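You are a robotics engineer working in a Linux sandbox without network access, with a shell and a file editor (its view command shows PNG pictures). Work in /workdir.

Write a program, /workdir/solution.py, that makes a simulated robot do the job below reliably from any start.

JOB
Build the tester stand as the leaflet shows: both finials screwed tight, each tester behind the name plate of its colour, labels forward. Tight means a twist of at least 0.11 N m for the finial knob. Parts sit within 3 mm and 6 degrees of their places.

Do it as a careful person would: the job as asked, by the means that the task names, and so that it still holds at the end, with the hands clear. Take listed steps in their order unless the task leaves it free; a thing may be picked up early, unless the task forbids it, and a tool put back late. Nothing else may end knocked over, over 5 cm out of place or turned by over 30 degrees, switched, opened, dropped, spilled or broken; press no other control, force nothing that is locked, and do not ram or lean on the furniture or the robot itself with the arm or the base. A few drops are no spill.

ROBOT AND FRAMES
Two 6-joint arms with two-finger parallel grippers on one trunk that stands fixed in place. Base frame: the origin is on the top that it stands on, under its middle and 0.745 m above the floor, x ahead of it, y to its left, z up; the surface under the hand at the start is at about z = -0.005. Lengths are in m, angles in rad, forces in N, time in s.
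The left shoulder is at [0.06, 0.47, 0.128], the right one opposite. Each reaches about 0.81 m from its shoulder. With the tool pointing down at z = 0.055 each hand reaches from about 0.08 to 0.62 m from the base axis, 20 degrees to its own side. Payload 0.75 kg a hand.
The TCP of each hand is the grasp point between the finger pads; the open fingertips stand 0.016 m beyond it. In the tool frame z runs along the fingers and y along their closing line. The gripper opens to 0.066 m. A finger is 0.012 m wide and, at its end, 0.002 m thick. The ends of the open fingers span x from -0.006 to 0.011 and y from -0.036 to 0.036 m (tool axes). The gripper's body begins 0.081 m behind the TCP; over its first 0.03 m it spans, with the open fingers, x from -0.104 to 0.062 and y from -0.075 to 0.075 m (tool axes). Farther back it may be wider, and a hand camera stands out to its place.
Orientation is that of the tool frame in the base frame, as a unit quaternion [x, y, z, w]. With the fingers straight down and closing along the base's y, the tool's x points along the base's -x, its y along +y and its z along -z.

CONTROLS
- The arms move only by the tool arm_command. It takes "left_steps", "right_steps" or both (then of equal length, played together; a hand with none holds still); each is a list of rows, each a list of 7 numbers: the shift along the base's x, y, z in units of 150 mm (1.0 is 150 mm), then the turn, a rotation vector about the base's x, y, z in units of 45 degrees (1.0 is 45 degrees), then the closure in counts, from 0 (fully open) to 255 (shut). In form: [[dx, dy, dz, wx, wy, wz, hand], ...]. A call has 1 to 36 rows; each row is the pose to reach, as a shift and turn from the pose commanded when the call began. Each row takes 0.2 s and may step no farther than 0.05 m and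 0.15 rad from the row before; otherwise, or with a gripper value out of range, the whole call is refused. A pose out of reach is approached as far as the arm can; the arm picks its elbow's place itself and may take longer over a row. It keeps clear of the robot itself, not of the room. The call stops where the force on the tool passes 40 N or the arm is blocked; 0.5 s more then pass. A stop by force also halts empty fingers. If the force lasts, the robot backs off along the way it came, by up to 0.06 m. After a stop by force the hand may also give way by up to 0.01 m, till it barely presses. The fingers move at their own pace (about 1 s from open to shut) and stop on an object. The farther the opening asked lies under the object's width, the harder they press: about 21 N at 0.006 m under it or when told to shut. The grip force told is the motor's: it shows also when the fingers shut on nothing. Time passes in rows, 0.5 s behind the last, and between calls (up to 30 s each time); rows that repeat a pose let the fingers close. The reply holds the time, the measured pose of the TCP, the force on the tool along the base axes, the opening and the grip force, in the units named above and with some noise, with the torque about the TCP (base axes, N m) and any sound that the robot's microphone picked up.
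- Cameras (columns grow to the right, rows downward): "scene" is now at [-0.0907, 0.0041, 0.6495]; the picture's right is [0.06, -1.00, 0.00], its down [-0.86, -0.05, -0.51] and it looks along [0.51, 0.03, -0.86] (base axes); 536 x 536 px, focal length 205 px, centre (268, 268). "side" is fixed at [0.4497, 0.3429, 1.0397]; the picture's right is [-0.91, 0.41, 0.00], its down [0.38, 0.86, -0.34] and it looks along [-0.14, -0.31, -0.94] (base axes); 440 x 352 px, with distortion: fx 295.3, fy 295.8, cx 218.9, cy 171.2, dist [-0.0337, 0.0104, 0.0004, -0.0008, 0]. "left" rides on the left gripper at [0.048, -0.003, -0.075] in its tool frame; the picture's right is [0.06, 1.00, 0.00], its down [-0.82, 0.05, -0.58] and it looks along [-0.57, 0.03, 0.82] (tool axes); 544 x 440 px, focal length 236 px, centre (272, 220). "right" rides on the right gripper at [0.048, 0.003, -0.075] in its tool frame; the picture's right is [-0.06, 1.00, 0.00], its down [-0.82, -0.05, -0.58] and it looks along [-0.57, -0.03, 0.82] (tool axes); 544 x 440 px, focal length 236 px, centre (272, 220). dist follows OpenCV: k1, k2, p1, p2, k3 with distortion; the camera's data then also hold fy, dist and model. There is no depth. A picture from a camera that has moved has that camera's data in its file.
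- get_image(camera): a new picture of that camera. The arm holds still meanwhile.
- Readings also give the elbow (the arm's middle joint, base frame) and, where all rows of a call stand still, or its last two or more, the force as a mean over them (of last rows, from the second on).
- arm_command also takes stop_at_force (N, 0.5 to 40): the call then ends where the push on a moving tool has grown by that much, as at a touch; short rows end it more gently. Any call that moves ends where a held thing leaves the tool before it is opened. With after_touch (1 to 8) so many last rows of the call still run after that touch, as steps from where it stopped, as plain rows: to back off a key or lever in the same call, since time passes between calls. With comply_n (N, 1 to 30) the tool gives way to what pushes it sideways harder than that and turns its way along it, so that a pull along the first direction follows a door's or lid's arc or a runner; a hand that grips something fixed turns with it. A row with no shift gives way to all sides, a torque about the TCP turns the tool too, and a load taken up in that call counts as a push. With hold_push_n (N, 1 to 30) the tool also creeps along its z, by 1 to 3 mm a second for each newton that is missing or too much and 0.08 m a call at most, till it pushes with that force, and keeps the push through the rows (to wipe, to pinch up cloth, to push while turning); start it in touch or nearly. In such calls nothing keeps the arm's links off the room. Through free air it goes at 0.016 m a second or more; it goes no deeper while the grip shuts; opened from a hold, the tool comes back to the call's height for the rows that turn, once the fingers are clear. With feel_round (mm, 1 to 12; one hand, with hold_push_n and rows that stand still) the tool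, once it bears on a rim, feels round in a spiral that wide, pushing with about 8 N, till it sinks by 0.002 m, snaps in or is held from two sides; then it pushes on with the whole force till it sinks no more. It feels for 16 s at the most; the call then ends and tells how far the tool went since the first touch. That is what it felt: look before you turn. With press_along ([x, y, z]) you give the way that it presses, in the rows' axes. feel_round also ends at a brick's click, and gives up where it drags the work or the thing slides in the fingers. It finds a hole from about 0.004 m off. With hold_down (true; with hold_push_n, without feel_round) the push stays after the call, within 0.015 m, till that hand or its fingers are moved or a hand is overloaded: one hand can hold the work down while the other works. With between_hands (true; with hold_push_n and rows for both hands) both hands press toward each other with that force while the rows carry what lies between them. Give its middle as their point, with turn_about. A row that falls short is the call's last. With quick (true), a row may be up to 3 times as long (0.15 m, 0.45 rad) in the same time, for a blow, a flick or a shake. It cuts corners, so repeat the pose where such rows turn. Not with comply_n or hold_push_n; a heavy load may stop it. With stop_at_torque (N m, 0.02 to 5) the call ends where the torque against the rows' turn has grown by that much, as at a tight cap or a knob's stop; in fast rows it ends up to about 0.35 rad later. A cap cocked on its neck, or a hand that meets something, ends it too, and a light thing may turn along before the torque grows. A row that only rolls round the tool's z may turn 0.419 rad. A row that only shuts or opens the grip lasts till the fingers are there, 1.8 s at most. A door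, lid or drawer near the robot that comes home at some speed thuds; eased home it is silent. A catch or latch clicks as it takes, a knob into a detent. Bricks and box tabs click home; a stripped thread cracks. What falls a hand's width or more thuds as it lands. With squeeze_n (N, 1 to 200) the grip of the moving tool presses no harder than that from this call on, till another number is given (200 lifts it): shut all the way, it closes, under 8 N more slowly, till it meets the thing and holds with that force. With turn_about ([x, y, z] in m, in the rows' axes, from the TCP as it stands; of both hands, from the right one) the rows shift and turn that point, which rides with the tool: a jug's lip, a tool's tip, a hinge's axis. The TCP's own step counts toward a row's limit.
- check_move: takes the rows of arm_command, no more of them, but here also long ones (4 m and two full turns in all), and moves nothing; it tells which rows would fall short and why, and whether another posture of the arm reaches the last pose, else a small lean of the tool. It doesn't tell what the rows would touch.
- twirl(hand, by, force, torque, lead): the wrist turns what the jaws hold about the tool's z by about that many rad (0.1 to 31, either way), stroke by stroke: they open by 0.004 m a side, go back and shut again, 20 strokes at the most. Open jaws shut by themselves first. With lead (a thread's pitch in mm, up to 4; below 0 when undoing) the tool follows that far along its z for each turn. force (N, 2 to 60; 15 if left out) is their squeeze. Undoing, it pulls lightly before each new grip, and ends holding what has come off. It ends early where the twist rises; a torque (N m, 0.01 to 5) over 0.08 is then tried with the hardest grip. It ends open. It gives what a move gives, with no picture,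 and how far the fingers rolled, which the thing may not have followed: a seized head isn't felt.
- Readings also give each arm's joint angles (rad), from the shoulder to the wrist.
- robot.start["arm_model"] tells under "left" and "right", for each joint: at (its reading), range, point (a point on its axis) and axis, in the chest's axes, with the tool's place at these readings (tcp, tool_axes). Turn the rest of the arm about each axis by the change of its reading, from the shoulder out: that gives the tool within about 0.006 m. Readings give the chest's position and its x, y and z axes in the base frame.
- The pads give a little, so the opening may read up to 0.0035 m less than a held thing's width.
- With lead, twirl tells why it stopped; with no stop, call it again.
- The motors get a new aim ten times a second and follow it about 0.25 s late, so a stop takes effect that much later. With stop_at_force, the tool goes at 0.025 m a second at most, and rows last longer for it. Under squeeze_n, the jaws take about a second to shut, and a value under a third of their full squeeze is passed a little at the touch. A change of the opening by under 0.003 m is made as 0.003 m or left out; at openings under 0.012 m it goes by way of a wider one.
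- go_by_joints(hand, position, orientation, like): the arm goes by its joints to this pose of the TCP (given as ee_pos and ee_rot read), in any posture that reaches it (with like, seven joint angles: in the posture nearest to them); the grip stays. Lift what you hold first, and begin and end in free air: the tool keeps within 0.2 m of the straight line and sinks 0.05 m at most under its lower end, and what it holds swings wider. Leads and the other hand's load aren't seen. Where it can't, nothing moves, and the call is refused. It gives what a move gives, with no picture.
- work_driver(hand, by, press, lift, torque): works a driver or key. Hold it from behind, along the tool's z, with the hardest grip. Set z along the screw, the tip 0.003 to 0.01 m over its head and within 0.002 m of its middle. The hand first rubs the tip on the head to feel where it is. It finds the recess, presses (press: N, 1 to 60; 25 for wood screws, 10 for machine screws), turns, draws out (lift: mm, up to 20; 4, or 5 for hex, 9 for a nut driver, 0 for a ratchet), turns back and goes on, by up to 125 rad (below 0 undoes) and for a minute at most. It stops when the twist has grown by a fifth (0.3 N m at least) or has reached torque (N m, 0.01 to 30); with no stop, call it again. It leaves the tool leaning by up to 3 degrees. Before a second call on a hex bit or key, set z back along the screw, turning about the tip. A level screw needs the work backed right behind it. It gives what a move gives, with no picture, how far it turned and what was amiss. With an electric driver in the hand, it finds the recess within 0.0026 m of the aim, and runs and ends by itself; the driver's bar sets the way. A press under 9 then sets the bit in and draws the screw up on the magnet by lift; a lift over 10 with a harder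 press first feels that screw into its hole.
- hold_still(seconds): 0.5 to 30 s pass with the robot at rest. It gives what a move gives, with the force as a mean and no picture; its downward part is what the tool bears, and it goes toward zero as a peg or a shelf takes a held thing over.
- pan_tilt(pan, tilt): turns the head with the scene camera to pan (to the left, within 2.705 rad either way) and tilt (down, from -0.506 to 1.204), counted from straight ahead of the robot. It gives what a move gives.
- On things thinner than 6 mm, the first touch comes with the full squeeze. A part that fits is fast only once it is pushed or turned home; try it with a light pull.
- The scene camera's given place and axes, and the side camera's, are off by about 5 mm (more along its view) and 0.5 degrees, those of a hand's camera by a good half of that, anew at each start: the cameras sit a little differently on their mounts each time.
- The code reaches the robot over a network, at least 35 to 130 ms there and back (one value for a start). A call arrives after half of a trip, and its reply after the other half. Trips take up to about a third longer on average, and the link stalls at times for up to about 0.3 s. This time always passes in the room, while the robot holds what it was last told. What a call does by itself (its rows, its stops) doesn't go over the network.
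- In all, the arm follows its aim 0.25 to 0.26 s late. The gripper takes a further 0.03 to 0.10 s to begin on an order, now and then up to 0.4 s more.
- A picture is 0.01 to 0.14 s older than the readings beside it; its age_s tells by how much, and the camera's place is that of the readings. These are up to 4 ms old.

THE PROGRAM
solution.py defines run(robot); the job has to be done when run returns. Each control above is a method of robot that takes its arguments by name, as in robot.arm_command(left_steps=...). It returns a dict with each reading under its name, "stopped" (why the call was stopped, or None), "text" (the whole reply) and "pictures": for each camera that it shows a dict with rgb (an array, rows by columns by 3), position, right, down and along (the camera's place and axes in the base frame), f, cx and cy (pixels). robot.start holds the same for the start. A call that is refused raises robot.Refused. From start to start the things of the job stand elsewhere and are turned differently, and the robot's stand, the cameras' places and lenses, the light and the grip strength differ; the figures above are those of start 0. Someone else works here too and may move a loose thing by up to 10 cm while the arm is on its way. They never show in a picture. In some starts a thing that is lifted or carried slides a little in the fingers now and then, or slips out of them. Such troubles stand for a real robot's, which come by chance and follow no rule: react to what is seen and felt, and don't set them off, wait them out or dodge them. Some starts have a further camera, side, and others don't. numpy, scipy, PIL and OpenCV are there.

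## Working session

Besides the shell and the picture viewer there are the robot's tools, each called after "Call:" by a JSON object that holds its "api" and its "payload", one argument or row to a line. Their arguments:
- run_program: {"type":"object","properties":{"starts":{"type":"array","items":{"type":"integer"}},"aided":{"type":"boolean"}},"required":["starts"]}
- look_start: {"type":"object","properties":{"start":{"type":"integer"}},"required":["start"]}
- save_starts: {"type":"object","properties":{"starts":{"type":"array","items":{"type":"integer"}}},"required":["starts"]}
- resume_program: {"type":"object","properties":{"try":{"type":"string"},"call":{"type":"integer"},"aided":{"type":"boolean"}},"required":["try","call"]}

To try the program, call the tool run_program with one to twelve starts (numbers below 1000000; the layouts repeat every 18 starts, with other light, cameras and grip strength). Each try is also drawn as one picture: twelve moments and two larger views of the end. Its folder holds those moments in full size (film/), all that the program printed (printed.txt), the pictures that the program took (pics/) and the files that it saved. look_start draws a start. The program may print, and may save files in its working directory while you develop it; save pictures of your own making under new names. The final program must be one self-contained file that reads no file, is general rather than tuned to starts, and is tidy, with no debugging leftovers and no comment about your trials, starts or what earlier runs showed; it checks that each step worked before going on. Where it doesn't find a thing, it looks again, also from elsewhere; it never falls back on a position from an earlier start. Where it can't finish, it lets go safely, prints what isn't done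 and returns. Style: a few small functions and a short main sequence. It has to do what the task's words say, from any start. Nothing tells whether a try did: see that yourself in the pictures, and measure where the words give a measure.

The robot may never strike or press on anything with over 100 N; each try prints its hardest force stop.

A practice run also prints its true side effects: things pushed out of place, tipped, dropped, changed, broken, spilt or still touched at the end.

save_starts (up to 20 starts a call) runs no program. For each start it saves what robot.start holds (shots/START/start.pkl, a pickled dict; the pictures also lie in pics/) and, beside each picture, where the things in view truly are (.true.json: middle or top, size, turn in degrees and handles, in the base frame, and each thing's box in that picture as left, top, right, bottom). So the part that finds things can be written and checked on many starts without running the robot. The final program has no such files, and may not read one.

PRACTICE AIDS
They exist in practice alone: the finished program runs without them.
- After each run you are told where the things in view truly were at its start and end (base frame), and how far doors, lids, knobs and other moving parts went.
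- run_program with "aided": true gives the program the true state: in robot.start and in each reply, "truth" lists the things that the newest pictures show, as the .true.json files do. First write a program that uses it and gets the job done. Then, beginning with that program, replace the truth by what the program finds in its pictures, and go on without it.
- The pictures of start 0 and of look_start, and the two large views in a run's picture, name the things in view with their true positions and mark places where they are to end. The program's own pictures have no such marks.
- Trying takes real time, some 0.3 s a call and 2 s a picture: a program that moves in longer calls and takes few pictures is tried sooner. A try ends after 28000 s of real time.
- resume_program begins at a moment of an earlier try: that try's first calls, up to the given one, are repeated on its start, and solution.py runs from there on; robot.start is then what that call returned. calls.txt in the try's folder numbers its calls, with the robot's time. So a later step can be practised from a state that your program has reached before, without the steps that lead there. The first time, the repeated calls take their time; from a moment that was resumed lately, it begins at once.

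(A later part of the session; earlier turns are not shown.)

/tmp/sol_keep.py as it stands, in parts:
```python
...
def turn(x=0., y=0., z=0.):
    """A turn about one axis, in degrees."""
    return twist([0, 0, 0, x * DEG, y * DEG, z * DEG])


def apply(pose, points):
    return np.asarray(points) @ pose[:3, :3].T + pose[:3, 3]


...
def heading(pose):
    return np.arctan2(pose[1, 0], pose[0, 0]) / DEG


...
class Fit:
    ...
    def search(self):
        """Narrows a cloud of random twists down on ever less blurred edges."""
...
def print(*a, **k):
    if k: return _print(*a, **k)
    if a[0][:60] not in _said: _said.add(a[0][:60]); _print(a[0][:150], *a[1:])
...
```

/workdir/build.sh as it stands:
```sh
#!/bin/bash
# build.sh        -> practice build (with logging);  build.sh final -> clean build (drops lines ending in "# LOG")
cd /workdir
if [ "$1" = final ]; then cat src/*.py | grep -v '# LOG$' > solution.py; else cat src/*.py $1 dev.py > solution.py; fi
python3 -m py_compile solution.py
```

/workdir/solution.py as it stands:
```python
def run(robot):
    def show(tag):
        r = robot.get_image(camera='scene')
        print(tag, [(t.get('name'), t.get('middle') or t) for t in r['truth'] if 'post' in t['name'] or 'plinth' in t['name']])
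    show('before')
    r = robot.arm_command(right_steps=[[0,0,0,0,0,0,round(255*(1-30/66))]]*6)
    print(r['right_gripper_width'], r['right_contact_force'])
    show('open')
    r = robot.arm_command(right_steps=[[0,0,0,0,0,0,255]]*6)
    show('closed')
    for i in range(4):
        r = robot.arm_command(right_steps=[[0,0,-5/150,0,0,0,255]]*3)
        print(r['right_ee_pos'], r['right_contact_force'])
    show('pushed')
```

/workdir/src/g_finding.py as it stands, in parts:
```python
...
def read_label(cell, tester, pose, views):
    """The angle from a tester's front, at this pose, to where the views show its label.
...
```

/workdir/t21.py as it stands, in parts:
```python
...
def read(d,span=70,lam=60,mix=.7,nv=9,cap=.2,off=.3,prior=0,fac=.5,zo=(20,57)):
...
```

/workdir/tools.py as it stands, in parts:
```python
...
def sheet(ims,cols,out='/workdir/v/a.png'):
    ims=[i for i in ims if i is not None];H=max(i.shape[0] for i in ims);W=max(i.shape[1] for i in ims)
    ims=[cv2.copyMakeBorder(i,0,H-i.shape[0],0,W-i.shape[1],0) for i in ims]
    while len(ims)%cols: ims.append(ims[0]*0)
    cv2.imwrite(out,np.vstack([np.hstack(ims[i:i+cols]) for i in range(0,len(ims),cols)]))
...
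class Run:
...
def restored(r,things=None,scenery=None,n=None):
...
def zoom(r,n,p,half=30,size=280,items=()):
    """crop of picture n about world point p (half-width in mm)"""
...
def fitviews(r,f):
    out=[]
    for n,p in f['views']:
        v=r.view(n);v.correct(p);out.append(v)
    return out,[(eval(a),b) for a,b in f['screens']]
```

View /workdir/v/a.png

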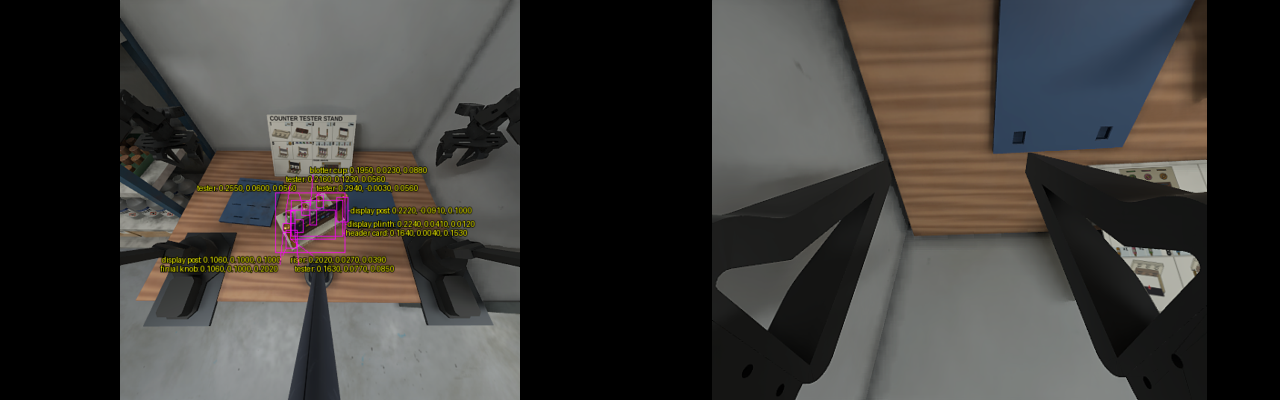

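```bash
cd /workdir && cat > /tmp/v.py <<'E'
from tools import *
r=Run(28,69);ns=sorted(r.files)[-12:];c=restored(r)
ims=[zoom(r,n,apply(c.plinth.pose,(0,0,60)),170,420) for n in ns if 'scene' not in r.files[n]]
sheet([i for i in ims if i is not None][-6:],3)
E
PYTHONPATH=. python3 /tmp/v.py; cat src/h_survey.py src/i_planning.py
```

```text
# ---------------------------------------------------------------- the first look round

# Camera stands: distance, swing, tilt and roll, after the point looked at where there is one.
CALIBRATION_STANDS = [(340, 0, 10, 0), (340, 50, 15, 0), (350, -50, 20, 30), (360, 0, 25, -80), (330, 0, 10, 110), (380, 20, 35, 10)]
SURVEY_STANDS = {
    "left": [((300, 260, 0), 350, 30, 0), ((300, 260, 0), 350, -30, 0), ((450, 200, 0), 370, 20, 10),
             ((300, 360, 0), 300, 25, 15)],
    "right": [((200, -230, 0), 350, 20, -20), ((420, -230, 0), 360, -20, 0), ((480, -380, 0), 370, 0, 5),
              ((330, -330, 0), 350, 60, -5), ((300, -450, 0), 370, -80, 10), ((330, -300, 0), 400, -70, 22)]}
FACING_ROBOT = range(-120, -59, 2)


def find_plinth(cell):
    """Finds the plinth roughly in the head's picture, which it returns."""
    for pan in (0., 0.3, -0.3):
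        view = cell.overview(pan)
        fit = find_large(PLINTH, view, (300, 0, -5), (170, 200), range(0, 360, 5), height_slack=6)
        if fit.quality > 0.5:
            cell.move(cell.plinth, fit.pose)
            return view
    raise Trouble("the plinth is not to be seen")


def sight_plinth(cell, view, slack):
    fit = Fit(PLINTH, cell.plinth.pose, [view], slack, frame=view.pose)
    if fit.quality < 0.55 or fit.count < 120:
        return []
    doubt = inv(fit.information + 1e-6 * np.eye(6)) + np.diag(spread(0.3, 0.06) ** 2)
    return [(view, inv(fit.pose) @ view.pose, np.linalg.cholesky(inv(doubt)).T)]


def calibrate(cell, sightings):
    """Solves for the arms' errors and the plinth's pose from (view, camera on plinth, weights)."""
    start = cell.plinth.pose

    def misfit(unknown):
        for arm, share in zip(cell.arms, unknown[4:].reshape(2, -1)):
            arm.links.errors = share * ERROR_SIZES
        cell.plinth.pose = start @ shift(*unknown[:3] * 30) @ turn(z=unknown[3] * 3)
        return np.concatenate([unknown] + [weights @ untwist(inv(view.arm.camera(view.q)) @ cell.plinth.pose @ seen)
                                           for view, seen, weights in sightings])

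    known = np.concatenate([np.zeros(4)] + [arm.links.errors / ERROR_SIZES for arm in cell.arms])
    return misfit(least_squares(misfit, known, method="lm", max_nfev=200).x)[len(known):].reshape(-1, 6)


def look_round(cell):
    """Calibrates both arms on the plinth and returns their views of the whole table."""
    sightings, views = [], []
    for arm in cell.arms:
        for stand in CALIBRATION_STANDS * 2:
            if sum(view.arm is arm for view, *_ in sightings) < len(CALIBRATION_STANDS):
                views.append(arm.look_at(apply(cell.plinth.pose, PLINTH.middle * 2), *stand))
                sightings += sight_plinth(cell, views[-1], spread(8, 3.5))
                calibrate(cell, sightings)
        for target, *stand in SURVEY_STANDS[arm.side]:
            views.append(arm.look_at(target, *stand))
            sightings += sight_plinth(cell, views[-1], spread(3, 0.7))
        arm.park()
        tops = [sample(view.rgb, view.project(apply(view.pose @ inv(seen), [grid((120, 80), 10) + [0, 0, 32]])))[0]
                for view, seen, _ in sightings if view.arm is arm]
        if len(tops) < 5:
            raise Trouble(f"the {arm.side} camera does not make out the plinth")
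        arm.white = np.percentile(np.vstack(tops[:5]), 60, axis=0).astype(np.float32)
    log("calibration", calibrate(cell, sightings).std(1).round(1))  # LOG
    calibrate(cell, sightings)
    for view in views:
        view.correct(view.arm.camera(view.q))
    return views


def survey(cell):
    """Finds the furniture and the parts; a part that is not found keeps no pose."""
    cell.scenery = cell.body + [(UNEXPLORED, shift())]
    for arm in cell.arms:
        arm.follow([arm.q + [0, -0.2, 0.15, 0, -0.05, 0]], step=20)
    for arm in cell.arms:
        arm.park()
    overview = find_plinth(cell)
    first_guess = cell.plinth.pose
    table = find_large(TABLE, overview, (310, 0, first_guess[2, 3]), (120, 160), range(-105, -74)).pose
    cell.scenery.append((WALLS, table))
    views = look_round(cell)
    correction = cell.plinth.pose @ inv(first_guess)
    overview.correct(correction @ overview.pose)
    cell.scenery, cell.table = cell.body + [(WALLS, correction @ table)], cell.plinth.pose[2, 3]
    for shape, x, y in ((LEAFLET, 530, 0), (MATS["left"], 330, 270), (MATS["right"], 330, -290)):
        rough = find_large(shape, overview, (x, y, cell.table), 150, FACING_ROBOT)
        cell.scenery.append((shape, Fit(shape, rough.pose, views, spread([5, 5, 0], [0, 0, 1]), cell.solids()).pose))
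    find_missing(cell, views)
    log('SURVEY', cell)  # LOG
    if any(part.pose is None for part in cell.parts):
        take_stock(cell)


def inspect(cell, thing, views):
    """Adds two close views of the place where a thing is thought to be; unless they show it, it is lost."""
    core, close = apply(thing.pose, thing.shape.core), []
    arm = min(cell.arms, key=lambda arm: abs(norm(core[0] - arm.links.shoulder) - 330))
    with suppress(Trouble):
        for swing in (-35, 35):
            close.append(arm.look_at(core, 200 + thing.shape.radius, swing, 15))
    arm.park()
    views += close
    if not recognise(cell, thing, close, margin=0):
        cell.lose(thing, thing.pose)
    log("INSPECTED", thing.name, thing.pose is not None)  # LOG


def find_missing(cell, views):
    """Looks for the parts that have no pose, the large ones first, and inspects the doubtful finds."""
    for _ in range(3):
        missing = sorted((part for part in cell.parts if part.pose is None), key=lambda part: -part.shape.radius)
        scores = [find(cell, part, views) for part in missing]
        doubtful = [part for part, score in zip(missing, scores) if score and (score < SURE_SCORE or not is_upright(part.pose))]
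        if not doubtful:
            return
        for part in doubtful:
            if part.pose is not None:
                inspect(cell, part, views)


def take_stock(cell):
    """Looks at the whole table afresh, and finds what is lost or no longer where it was."""
    views = []
    for arm in cell.arms:
        arm.other.park()
        stands = [(apply(cell.plinth.pose, (0, 0, 60)), 340, swing, 20) for swing in (-45, 0, 45)] + SURVEY_STANDS[arm.side]
        stands += [((*pose[:2, 3], 20), 290, swing, 10) for (_, pose), swing in product(cell.lost(), (-50, 50))
                   if pose[1, 3] * arm.sign > -80][:4]
        for target, *stand in stands:
            with suppress(Trouble):
                views.append(arm.look_at(target + RNG.normal(size=3) * 15, *stand))
        arm.park()
    if not track(cell, cell.plinth, views, spread([3, 3, 1.5], [0, 0, 1])):
        find_plinth(cell)
        if not track(cell, cell.plinth, views, spread(8, [0, 0, 2])):
            raise Trouble("the plinth is not to be seen")
    for part in cell.parts:
        if part.pose is not None:
            gave_trouble = part.failed_grips and not part.is_done
            if gave_trouble or showing(cell, part, part.pose, views) and not recognise(cell, part, views):
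                inspect(cell, part, views)
    log("STOCK lost", [t.name for t in cell.things if t.pose is None])  # LOG
    find_missing(cell, views)
    log("STOCK missing", [t.name for t in cell.things if t.pose is None])  # LOG


# ---------------------------------------------------------------- choosing a grip

SYMMETRY = {FINIAL: 1, CUP: 1, POST: 180}  # degrees
Move = namedtuple("Move", "risk arm grip spot")


class Grip:
    """The tool's pose on a part. Grips of one kind are the same but for the part's symmetry."""

    def __init__(self, shape, point, azimuth, tilt, width, cost, beyond=0):
        self.pose = shift(*point) @ pointing(azimuth, tilt) @ shift(z=-beyond)
        self.tilt, self.width, self.cost = tilt, width, cost
        self.kind = (point, tilt, width, azimuth % SYMMETRY.get(shape, 360))


def grips(shape, points, azimuths, tilts, width, cost=0., beyond=0):
    """Grips at the given points; the first point and the first tilt are the best."""
    found = [Grip(shape, point, azimuth, tilt, width, cost + 2 * points.index(point) + abs(tilt - tilts[0]) / 8, beyond)
             for point, azimuth, tilt in product(points, azimuths, tilts)]
    return [grip for grip in found if PALM.distance(apply(inv(grip.pose), shape.points)).min() > 8]


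ACROSS, ALONG, ALL_ROUND = (0, 180), (90, 270), range(0, 360, 15)
SLANTS = [55, 65, -55, -65]  # tilts at which a thing can be taken lying and set down standing
FACING_LABEL_EDGE = [90 + side * angle for side in (1, -1) for angle in (30, 45, 60, 75, 90)]
GRIPS = {
    PLINTH: grips(PLINTH, [(0, -12.5, 28)], ACROSS, [-10], 18, beyond=14),
    RISER: grips(RISER, [(0, 0, 27), (0, 0, 37)], ACROSS, [0, 20, -20, 35], 56)
    + grips(RISER, [(0, -17.8, 40)], ACROSS, [0, 15, -20], 20.4, cost=8),
    POST: grips(POST, [(0, 0, 150), (0, 0, 172)], ACROSS, [15, 0, 30, 40, 50, 65, -20, -35, -50], 22)
    + grips(POST, [(0, 0, 150), (0, 0, 172)], ALONG, [15, 0, 30, 50, 65, -30], 18, cost=2)
    + grips(POST, [(0, 0, 115)], ACROSS, SLANTS, 22, cost=10, beyond=12)
    + grips(POST, [(0, 0, 115)], ALONG, SLANTS, 18, cost=10, beyond=12),
    HEADER: grips(HEADER, [(0, 0, 62), (-35, 0, 62), (-70, 0, 62), (35, 0, 62)], ACROSS, [0, 15, 30, -15, -30], 3),
    PLATE: grips(PLATE, [(0, 0, 22)], ALONG, [15, 7, 0, 30, -7, -15, -30], 40, beyond=8)
    + grips(PLATE, [(0, 0, 22)], ACROSS, [0, 20, 35, -20], 3, cost=8, beyond=8)
    + grips(PLATE, [(0, 0, 22)], ALONG, [60, 70, 50], 40, cost=10, beyond=14.5),
    FINIAL: grips(FINIAL, [(0, 0, 10), (0, 0, 13)], ALL_ROUND[::2], [0, 25, -25, 50, -40], 24, beyond=9)
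    + grips(FINIAL, [(0, 0, 8)], ALL_ROUND[::2], [180, 140, 230, 160, 205], 24, beyond=9)
    + grips(FINIAL, [(0, 0, 8)], ACROSS, [90], 24, beyond=9),
    TESTER: grips(TESTER, [(0, 0, 46)], FACING_LABEL_EDGE, [25, 10, 40, 0, 55, 70], 30, beyond=5)
    + grips(TESTER, [(0, 0, 73)], FACING_LABEL_EDGE, [15, 5, 30], 18, cost=3, beyond=11),
    CUP: grips(CUP, [(0, 0, 42)], ALL_ROUND, [25, 10, 40, 55, 70, -5, -20, -35, -50], 30, beyond=5)
    + grips(CUP, [(0, 0, 32)], ACROSS, [90, 80, 100, 115, 135], 30, beyond=5)
    + grips(CUP, [(0, 0, 32)], ACROSS, [-90, -80, -65, -100, -115], 30, beyond=5)}
LIFT, RELAY_RISK = 28, 0.15


def way_out(tool):
    return unit(UP - tool[:3, 2])


def backed_off(tool, by=55):
    return shift(*by * way_out(tool)) @ tool


def risk(cell, arm, thing, grip, spot):
    """How cramped it is for the arm to take the thing from a spot or leave it there; infinite if it can't."""
    tool = spot.pose @ grip.pose
    if tool[2, 2] > -0.3 or abs(tool[2, 1]) > 0.2:
        return np.inf
    stands = [arm.links.joints_for(at, 0) for at in (shift(z=8) @ tool, backed_off(tool), shift(z=spot.depth + LIFT) @ tool)]
    if not all(arm.links.allows(q, margin) for q, margin in zip(stands, (0.1, 0.05, 0.05))):
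        return np.inf
    others, width, room = cell.solids(thing), min(grip.width + 14, OPEN), 16
    if cell.gap(hand_solids(tool, width), others, 1) < 1:
        return np.inf
    for q, opening in zip(stands, (width, OPEN, grip.width)):
        room = cell.gap(arm.solids(q, opening), others, room)
    at_ease = sum(arm.links.allows(q, margin) for q in stands for margin in (0.13, 0.2))
    crowded = 20 - clearance(hand_solids(tool, width), cell.body, 20)
    failures = sum(side is arm and norm(difference(tool, failed)[3:]) < 0.4 for side, failed in thing.failed_grips)
    return np.exp((grip.cost + 2 * crowded + 8 * failures - room - at_ease) / 6) if room > 4 else np.inf


def ways(cell, thing, spot, wanted=None):
    """The best move at a spot for each (arm, kind of grip), or for those wanted."""
    best, screwing = {}, spot.holder in cell.posts
    taken_as = CUP if thing.shape is TESTER and not is_upright(thing.pose) else thing.shape
    points = apply(spot.pose, thing.shape.points)
    seen_too_low = surface_height(cell, points.mean(0)[None], thing)[0] - points[:, 2].min()
    judged = spot if spot.depth else spot._replace(pose=shift(z=np.clip(seen_too_low, 0, 8)) @ spot.pose)
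    for arm, grip in product(cell.arms, GRIPS[taken_as]):
        if (wanted is None or (arm, grip.kind) in wanted) and not (screwing and grip.tilt):
            value = risk(cell, arm, thing, grip, judged)
            if value < best.get((arm, grip.kind), [np.inf])[0]:
                best[arm, grip.kind] = Move(value, arm, grip, spot)
    return best


def free_places(cell, thing, rounds):
    """The roomiest places on the table that suit the right hand, both hands, and the left hand."""
    places = grid((220, 440), 10) + (260, 0, cell.table)
    room = np.min([shape.distance(apply(inv(pose), places + 8 * UP)) for shape, pose in cell.solids(thing)], axis=0)
    left, right = (abs(norm((places - arm.links.shoulder)[:, :2], axis=1) - 310) for arm in cell.arms)
    for strain in ([right] * 3 + [np.maximum(left, right)] * 2 + [left]) * rounds:
        best = places[np.argmax(np.minimum(room, 70) + 3 * np.minimum(room, 30) - strain / 4)]
        room[norm(places - best, axis=1) < 60] = -99
        yield best


def resting_spots(cell, thing, rounds=1):
    """Free spots at which a thing can be put down, to be taken anew or by the other hand."""
    on_table = [(place, None) for place in free_places(cell, thing, rounds)]
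    on_plinth = [(apply(cell.plinth.pose, (x, -30, 32)), cell.plinth) for x in (-110, -37.5, 37.5, 110)]
    upright = [turn(z=angle) for angle in range(0, SYMMETRY.get(thing.shape, 360), 60)]
    choices = list(product(on_table + on_plinth * (thing.shape in (*ROUND, POST)), upright))
    if not is_upright(thing.pose):
        choices += product(on_table, attitudes(thing.shape, 45)[1])
    spots = [Spot(shift(*at) @ resting(thing.shape, pose), 0, holder) for (at, holder), pose in choices]
    if thing.shape is TESTER and is_upright(thing.pose):
        spots += [Spot(thing.pose @ pose, thing.sunk, thing.holder) for pose in upright[1:]]
    if thing.shape in (PLATE, HEADER):
        spots = slots(cell, thing) + [other.seat for other in cell.plates if other.shape is thing.shape]
        spots += [spot._replace(pose=spot.pose @ turn(z=180)) for spot in spots if not is_upright(thing.pose)]
    for spot in spots:
        floor = apply(spot.pose, thing.shape.points)[:, 2].min() + spot.depth + 3
        higher = [(shape, pose) for shape, pose in cell.solids(thing) if apply(pose, shape.points)[:, 2].max() > floor]
        if clearance([(thing.shape, spot.pose)], higher, 10) >= 10:
            yield spot


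def plan(cell, thing, goal):
    """The next move towards the goal, by way of resting spots where the straight one is cramped; None if there is none."""
    def best(moves):
        return min([(move.risk + onward[key].risk, i) for i, (key, move) in enumerate(moves.items()) if key in onward],
                   default=(np.inf, 0))

    taking, onward = ways(cell, thing, thing.spot), ways(cell, thing, goal)
    log("plan", thing.name, len(taking), len(onward), round(best(taking)[0], 2))  # LOG
    for rounds, bearable in ((1, 3 * RELAY_RISK), (3, 20)):
        if best(taking)[0] > bearable and taking and onward and thing.shape is not PLINTH:
            for moves in [ways(cell, thing, spot) for spot in resting_spots(cell, thing, rounds)] * 2:
                rest = best(moves)[0] + RELAY_RISK
                for key, move in moves.items():
                    if move.risk + rest < onward.get(key, [np.inf])[0]:
                        onward[key] = move._replace(risk=move.risk + rest)
    value, index = best(taking)
    if value == np.inf:
        return None
    key, (_, arm, grip, _) = list(taking.items())[index]
    spot = onward[key].spot
    log("move", arm.side, key[1], round(taking[key].risk, 2), round(value, 2), spot.pose[:3, 3], spot.pose[2, 2].round(1))  # LOG
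    return Move(value, arm, grip, spot._replace(pose=spot.pose @ onward[key].grip.pose @ inv(grip.pose)))


def waiting_spot(cell, finial):
    """Where a finial has to stand for a hand to take it once the posts are up; None if it can stay."""
    def later_risk(spot):
        return min([move.risk + screwing[key].risk for key, move in ways(cell, finial, spot, screwing).items()] + [99])

    risk_now = min([move.risk for move in ways(cell, finial, finial.spot).values()] + [99])
    now = {part: part.pose for part in (cell.riser, *cell.posts, cell.header)}
    for part in now:
        part.pose = part.seat.pose
    screwing = ways(cell, finial, finial.seat)
    best = min((spot for spot in resting_spots(cell, finial) if is_upright(spot.pose)), key=later_risk)
    gain = later_risk(finial.spot) - later_risk(best)
    for part in now:
        part.pose = now[part]
    return best if gain > risk_now + 3 * RELAY_RISK else None


def plinth_slide(cell):
    """The free slide and turn of the plinth that best brings its posts within reach; None if none is worth it."""
    def strain(by):
        tops = apply(moved(start, by), [post.at for post in cell.posts])[:, :2]
        reach = cdist(tops, [arm.links.shoulder[:2] for arm in cell.arms])
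        too_near = max(0, 165 - cdist(tops, [(-40, 0)]).min(), 170 - start[0, 3] - by[0])
        off_middle = abs(start[:2, 3] + by[:2] - (225, 0)).sum()
        too_far = max(425, *reach.min(1), reach[:, 0].min()) - 425
        return too_far * (1 + too_far / 30) + 4 * too_near + 0.5 * off_middle + 0.3 * abs(by[5]) / DEG

    def room(by):
        plinth = [(PLINTH, moved(start, by))]
        return min(clearance(plinth, others, 8), clearance(plinth, [solid for solid in others if solid[0] in ROUND], 24) / 3)

    start, others, stay = cell.plinth.pose, cell.solids(cell.plinth), np.zeros(6)
    slides = [np.r_[by, 0, 0, angle * DEG] for by, angle in product(grid((96, 80), 4) * [2, 1, 1], range(-90, 91, 6))]
    least, worth = min(room(stay) - 1, 7), 0.8 * strain(stay) - 12
    for value, by in sorted(zip(map(strain, slides), slides), key=lambda entry: entry[0]):
        if value < worth and room(by) >= 8 and all(room(by * share) >= least for share in np.linspace(0.9, 0.1, 9)):
            log("plinth slide", by / spread(1, 1), round(value), round(worth))  # LOG
            return by
    return NoneTraceback (most recent call last):
  File "/tmp/v.py", line 1, in <module>
    from tools import *
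  File "/workdir/tools.py", line 2, in <module>
    exec(''.join(open(f).read() for f in sorted(glob.glob('/workdir/src/[a-y]_*.py'))))
    ~~~~^^^^^^^^^^^^^^^^^^^^^^^^^^^^^^^^^^^^^^^^^^^^^^^^^^^^^^^^^^^^^^^^^^^^^^^^^^^^^^^
  File "<string>", line 10, in <module>
ModuleNotFoundError: No module named 'cv2'
```

View /workdir/v/a.png

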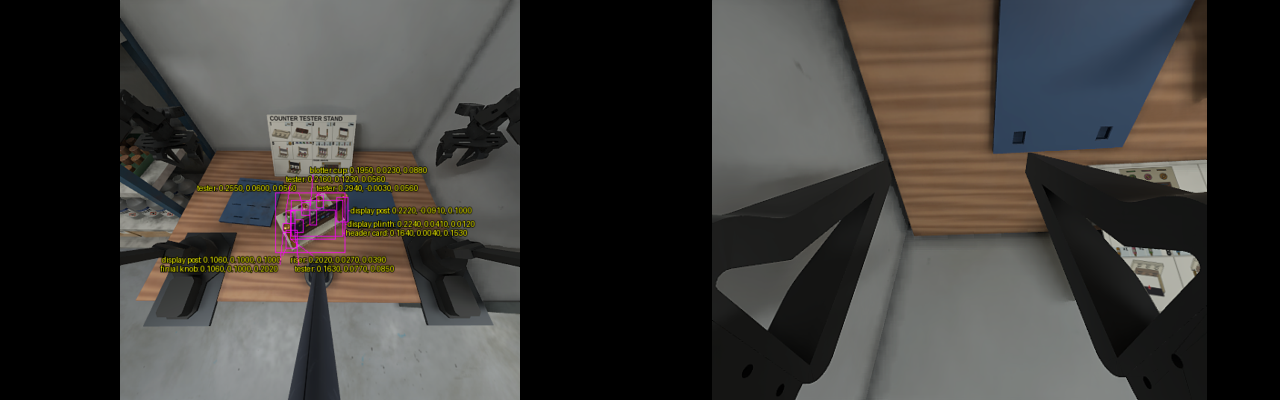

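```bash
cd /workdir && cat > t61.py <<'E'
# t61.py RUN START: last hand views of the stand
from tools import *
r=Run(sys.argv[1],sys.argv[2]);ns=sorted(r.files)[-17:];c=restored(r)
ims=[zoom(r,n,apply(c.plinth.pose,(0,0,60)),170,330) for n in ns if 'scene' not in r.files[n]]
sheet([i for i in ims if i is not None][:12],4)
E
python3 t61.py 28 69
```

```text
(no output)
```

View /workdir/v/a.png

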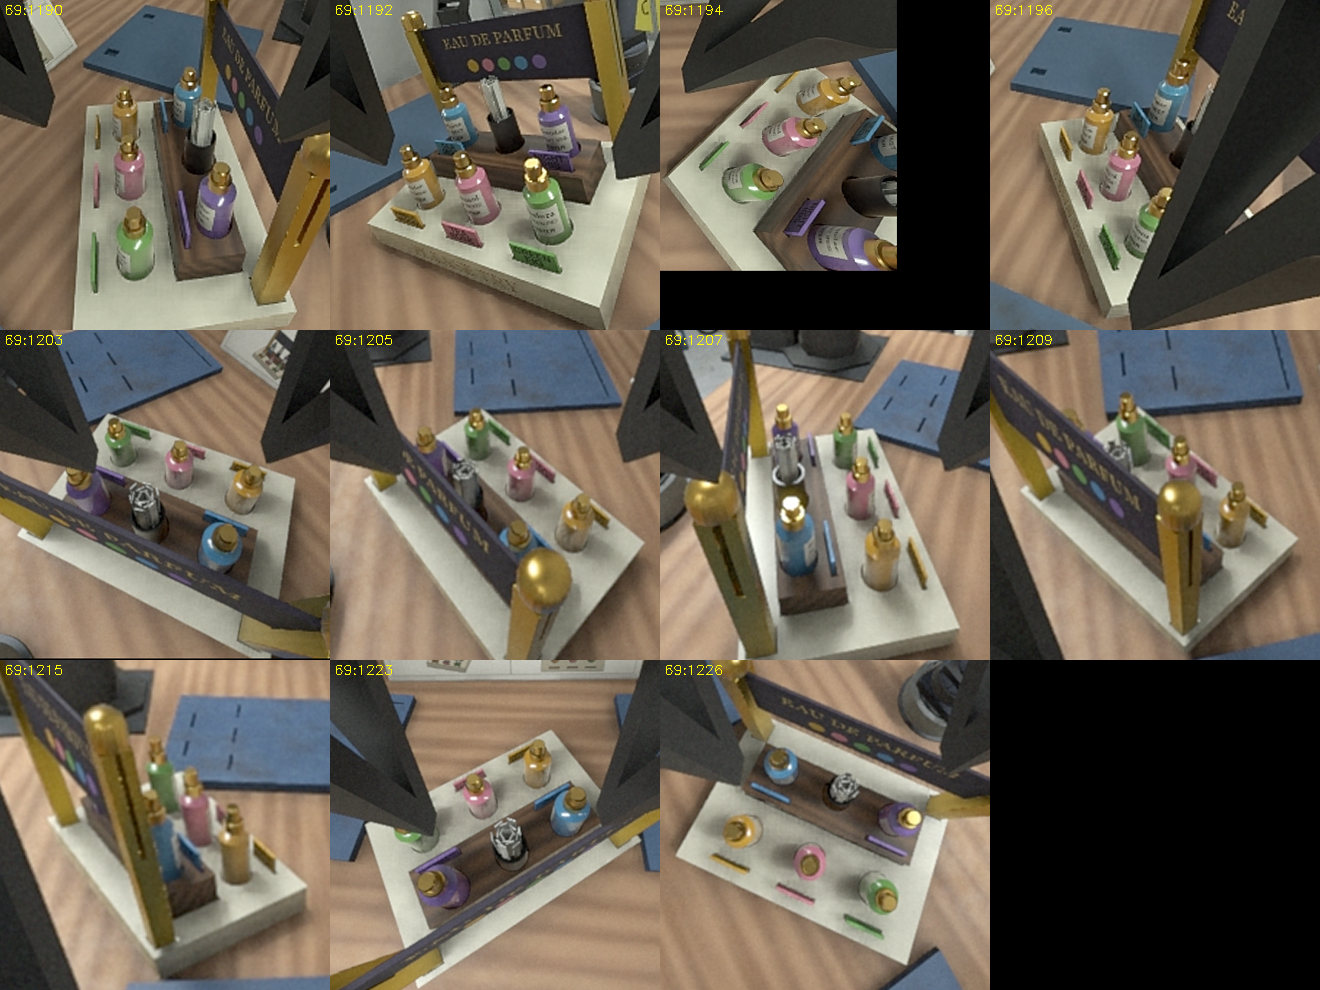

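```bash
cd /workdir && cat > t62.py <<'E'
# insertions with >= N tries
import re,glob,sys
for d in sorted(sum((glob.glob(f'runs/{r}_start*') for r in sys.argv[2:]),[])):
    L=open(d+'/log.txt').read().splitlines()+['[0] move end']
    cur=[];mv='';hov=None;name=''
    for l in L:
        l=re.sub(r'\s+',' ',l)
        if '] move ' in l:
            if len(cur)>=int(sys.argv[1]): print(d[5:],name,mv[:60]);print('   '+'\n   '.join(cur))
            cur=[];mv=l
        if ' hover ' in l: hov=l.split('hover')[1]
        m=re.search(r'\[(\d+)\] sight (.*) aside (\S+) above (\S+) (.*)',l)
        if m and hov: name=m[2];cur.append(m[1]+hov+' -> '+m[4]+' '+m[5]);hov=None
E
python3 t62.py 4 027 028 | cut -c1-130; grep -h TROUBLE runs/028_start6[3-9]/log.txt | cut -c1-170
```

```text
027_start54 pink tester [874] move right ((0, 0, 73), 15, 18, 60) 0.04 0.08 [269.95 
   902 [ 1.74 2.29 16.44 0.5 -0.17 -0.16] -> 15.4 [ 4.35 6.36 15.13 0.96 -0.29 -0.25]
   918 [ 0.26 1.53 17.95 0.21 0.23 -0.05] -> 14.1 [-1.04 2.83 13.86 0.33 0.79 -0.49]
   934 [ 0.44 0.48 16.96 -0. 0.35 -0.47] -> 12.2 [ 0.78 1.2 12.07 -0.44 -0.23 -0.59]
   950 [ 0.19 0.27 19.42 0.03 -0.65 0.1 ] -> -0.4 [ 0.61 0.24 -0.64 -0.19 -1.09 -0.74]
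027_start55 amber plate [992] move left ((0, 0, 22), 15, 40, 270) 0.08 8.88 [299.11 
   1014 [ 0.34 -0.1 14.57 -0.32 -0.04 -0. ] -> 9.5 [ 0.95 -0.19 9.42 -0.13 -0.59 0.31]
   1024 [-0.36 -0.06 14.77 -0.4 -0.12 -0.03] -> 8.5 [-0.63 -0.86 8.29 -0.49 -1.23 -0.01]
   1036 [-0.42 -0.02 12.2 0.32 0.26 0.02] -> 9.5 [ 0.96 -1.29 9.49 -0.02 0.08 -0.2 ]
   1050 [-0.2 -0.97 11.82 -0.25 0.02 0.26] -> 9.7 [-0.57 -4.15 9.32 -0.99 -0.54 0.58]
   1061 [ 0.37 0.01 12.98 0.02 0.15 -0.07] -> 9.7 [ 0.93 1.85 9.68 0.12 -0.06 0.15]
   1071 [-0.39 0.21 14.07 0.17 -0.28 0.11] -> 8.4 [-0.9 -0.93 8.28 0.27 -1.67 -0.24]
   1083 [-0.11 -0.03 12.71 -0.26 0.3 -0.08] -> 8.8 [ 0.06 0.63 8.56 -0.45 -1.83 0.05]
   1093 [-0.31 0.37 14.28 0.65 -0.16 0.06] -> 9.8 [ 0.74 -1.28 9.65 0.26 -0.46 -0.75]
   1106 [-0.42 0.27 13.49 0.15 0.28 0.35] -> 9.3 [ 0.7 -1.05 9.2 -0.27 -0.31 0.36]
   1118 [-0.36 0.06 12.87 -0.02 0.1 0.12] -> 9.3 [-0.75 0.8 9.34 -0.01 -0.04 0.02]
   1128 [-0.46 -0.14 14.51 -0.04 -0.17 0.19] -> 9.5 [ 1.47 -0.35 9.44 -0.28 -0.7 0.25]
   1144 [-0.72 1.25 13.05 -0.03 0.27 0.04] -> 0.2 [-0.19 -0.13 0.07 -0.25 -3.52 -0.15]
027_start56 green tester [1030] move right ((0, 0, 46), 25, 30, 120) 0.03 0.07 [183.6
   1058 [-0.03 0.37 19.21 0.25 0.47 0.08] -> 10.2 [-0.93 -0.58 10. 0.61 -0.09 -0.14]
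   1074 [ 0.22 1.72 17.15 0.87 0.15 0.19] -> 14.7 [ 0.83 3.82 14.18 1.81 -0.64 -0.87]
   1090 [ 0.52 -1.14 17.74 0.24 -0.21 -0.19] -> 14.7 [ 3.84 1.17 14.26 0.98 -1.29 -0.2 ]
   1104 [-0.38 0. 19.34 0.1 -0.38 0.1 ] -> 11.9 [-0.09 0.01 11.58 0.2 -1.28 0.39]
   1117 [ 0.1 -0.18 18.91 -0.39 -0.67 0.05] -> 14.0 [ 1.42 1.58 13.52 0.19 -1.74 -1.28]
   1132 [ 0.33 -0.15 19.42 -0.18 0.05 -0.01] -> -1.3 [ 0.78 -0.4 -1.73 0.74 -1.63 0.9 ]
027_start58 pink tester [1159] move right ((0, 0, 46), 25, 30, 120) 0.03 0.07 [133.7
   1189 [-0.39 0.43 17. -0.19 -0. 0.06] -> 12.7 [-0.89 0.56 12.5 -0.56 0.58 -1.11]
   1205 [ 0.07 0.63 16.89 -0.1 0. -0.2 ] -> 13.3 [-0.14 1.33 13.19 -0.42 -0.01 -1.02]
   1219 [-0.37 -0.45 18.23 0.23 0.27 -0. ] -> 12.2 [ 0.72 0.35 12.03 0.43 0.22 -0.92]
   1236 [ 0.38 -0.37 18.71 -0.02 -0.43 0.13] -> -0.4 [ 0.08 1.03 -0.7 0.46 -0.86 0.56]
028_start63 green tester [1051] move right ((0, 0, 46), 25, 30, 120) 0.03 0.06 [186.0
   1079 [-0.53 -0.11 18.75 -0.02 0.02 0. ] -> 12.6 [ 0.56 0.29 12.45 0.19 -0.38 -0.07]
   1095 [-0.29 -0.48 16.46 0.04 0.59 -0.06] -> 11.9 [-0.17 -0.66 10.81 -1.73 3.7 0.69]
   1111 [-0.19 1.44 18.74 0.41 -0.21 0.19] -> 14.5 [ 1.38 2.89 14.39 0.37 0.04 0.24]
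   1124 [-0.41 -0.07 19.8 -0.21 -0.07 -0. ] -> 12.6 [ 1.81 1.16 12.33 0.78 -0.73 -2.64]
   1143 [ 0.2 -1.19 16.37 0.01 -0.26 -0.23] -> -0.6 [ 1.63 0.59 -0.71 -0.23 0.44 -1.63]
028_start64 amber tester [951] move right ((0, 0, 46), 25, 30, 120) 0.03 0.06 [168.33
   979 [ 1.66 0.38 17.38 0.17 0.24 0.19] -> 13.9 [-0.1 0.91 13.23 -1.16 2.24 1.43]
   995 [ 1.01 0.93 19.06 -0.01 0.09 -0.23] -> 13.4 [ 0.24 0.03 12.88 -0.93 1.59 -1.33]
   1008 [-0.37 0.29 18.97 -0.22 0.2 -0.1 ] -> 13.7 [ 0.92 -0.18 13.21 -1.05 1.68 -0.35]
   1027 [-0.02 1.3 19.49 0.16 -0.38 0.03] -> -1.5 [-1.41 0.04 -1.62 -0.5 0.32 0. ]
028_start66 riser [233] move left ((0, 0, 37), 0, 56, 180) 0.04 0.07 [234.11 1
   261 [-0.55 -0.04 10.16 0.18 -0.04 -0.01] -> 5.9 [-0.1 -0.66 3.54 -1.19 0.62 -0.14]
   278 [-1.6 0.33 8.15 0.14 -0.27 0.14] -> 7.0 [-2.61 -2.32 4.16 -1.39 0.89 -0.08]
   291 [ 0.18 -0.02 10.25 -0.26 0.11 0.21] -> 5.7 [-0.34 0.12 5.06 0.16 -0.34 0.06]
   307 [ 0.24 -2.34 8.04 -0.33 -0. 0.04] -> 7.5 [-1.24 -3.34 7.06 -0.26 -0.45 0.01]
   324 [-0.89 -0.25 9.06 -0.71 0.65 0.01] -> 1.4 [ 0.4 0.56 0.54 0.21 -0.47 -0.35]
028_start67 pink tester [845] move right ((0, 0, 46), 25, 30, 120) 0.03 0.06 [162.59
   873 [-0.42 0.51 17.98 0.21 -0.02 0.02] -> 13.0 [-0.01 2.01 12.89 -0.02 0.41 0.93]
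   889 [ 0.17 0.4 17.67 0.27 -0.57 0.28] -> 12.2 [ 0.49 0.93 12.02 -0.4 0.3 -0.2 ]
   901 [-0.18 -0.01 18.24 0.18 0.2 -0.08] -> 12.4 [ 0.7 -0.25 12. -0.65 1.18 -0.05]
   917 [-0.63 0.5 17.62 0.59 0.51 0.25] -> 12.3 [-1.58 0.51 11.61 -0.21 2.62 0.18]
   933 [-0.65 0.82 17.67 0.17 -0.46 0.04] -> 13.8 [ 0.03 2. 13.55 -0.78 0.66 0.58]
   949 [-0.65 0.39 15.46 0.09 0.22 -0.06] -> 13.8 [-1.32 2.17 13.41 0.24 1.56 -1.05]
   962 [ 0.32 -0.15 19.24 -0.62 -0.27 0.05] -> 12.6 [-0.67 0.59 12.26 -0.93 0.99 -0.97]
   979 [ 0.1 -0.58 16.66 -0.18 -0.38 -0.11] -> -0.5 [ 1.74 0.05 -0.86 -0.25 -1.29 -0. ]
028_start69 header card [289] move left ((0, 0, 62), -15, 3, 0) 0.03 0.07 [167.42 3.
   317 [-0.07 0.59 76.5 -0.36 -0.03 0.15] -> 76.6 [-1.99 4.87 59.99 7.45 4.89 -0.32]
   333 [-0.35 0.03 76.63 -0.33 0.13 -0.13] -> 70.9 [-0.22 4.02 59.13 5.18 3.59 -1.26]
   351 [-0.16 -1.01 75.53 0.42 -0.1 -0.27] -> 72.5 [ 1.76 -4.41 61.9 -4.71 -3.17 0.66]
   367 [ 0.41 -0.41 76.78 -0.46 -0.08 -0.07] -> 53.9 [-1.14 0.66 53.59 0.07 0.22 0.04]
[73] TROUBLE the right arm did not get there (stopped in row 9 (right hand): the held thing left the tool; the commanded pose is now the measured one) ['assemble', 'draw_
[171] TROUBLE the finial of the right post is not where it should be ['assemble', 'set_ready', 'carry_out', 'grasp', 'check_resting']
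[915] TROUBLE the amber plate sits too far askew in the fingers ['assemble', 'bring', 'carry_out', 'transfer', 'insert']
[315] TROUBLE the left arm did not get there (stopped in row 5 (left hand): the held thing left the tool; the commanded pose is now the measured one) ['transfer', 'start_
[896] TROUBLE the right arm did not get there (stopped in row 5 (right hand): the held thing left the tool; the commanded pose is now the measured one) ['transfer', 'inse
```

```bash
cd /workdir; ./build.sh && OMP_NUM_THREADS=1 python3 smoke.py 18 1 | uniq -c | tail -3; cat > t63.py <<'E'
from tools import *
r=Run(28,64);c=restored(r);f=[f for f in r.fits if f['shape']=='TESTER'][-5:]
log=print
for t,f in zip(c.testers,f):
    vs,scr=fitviews(r,f);print(t.name,read_label(c,t,f['pose']@turn(z=heading(inv(f['pose'])@c.plinth.pose)),vs))
print(read_label(c,t,t.pose,[]))
E
sed -i 's/^log=print/import tools;tools.log=print/' t63.py; python3 t63.py
```

```text
      1 The stand is built.
      1 [825] END cpu 113 wall 113 sim 1447 pics 188
      1 
label 5.0 5.6 6.0
blue tester 3.3322679609430623
label 3.0 2.3 7.4
purple tester 1.3937128678117638
label 4.0 3.9 5.3
amber tester 2.3549957815504134
label 1.0 2.0 4.2
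pink tester 1.1870666230461497
label 0.0 0.9 3.6
green tester 0.5436801532506955
label 0.0 0.0 0.4
0.0
```

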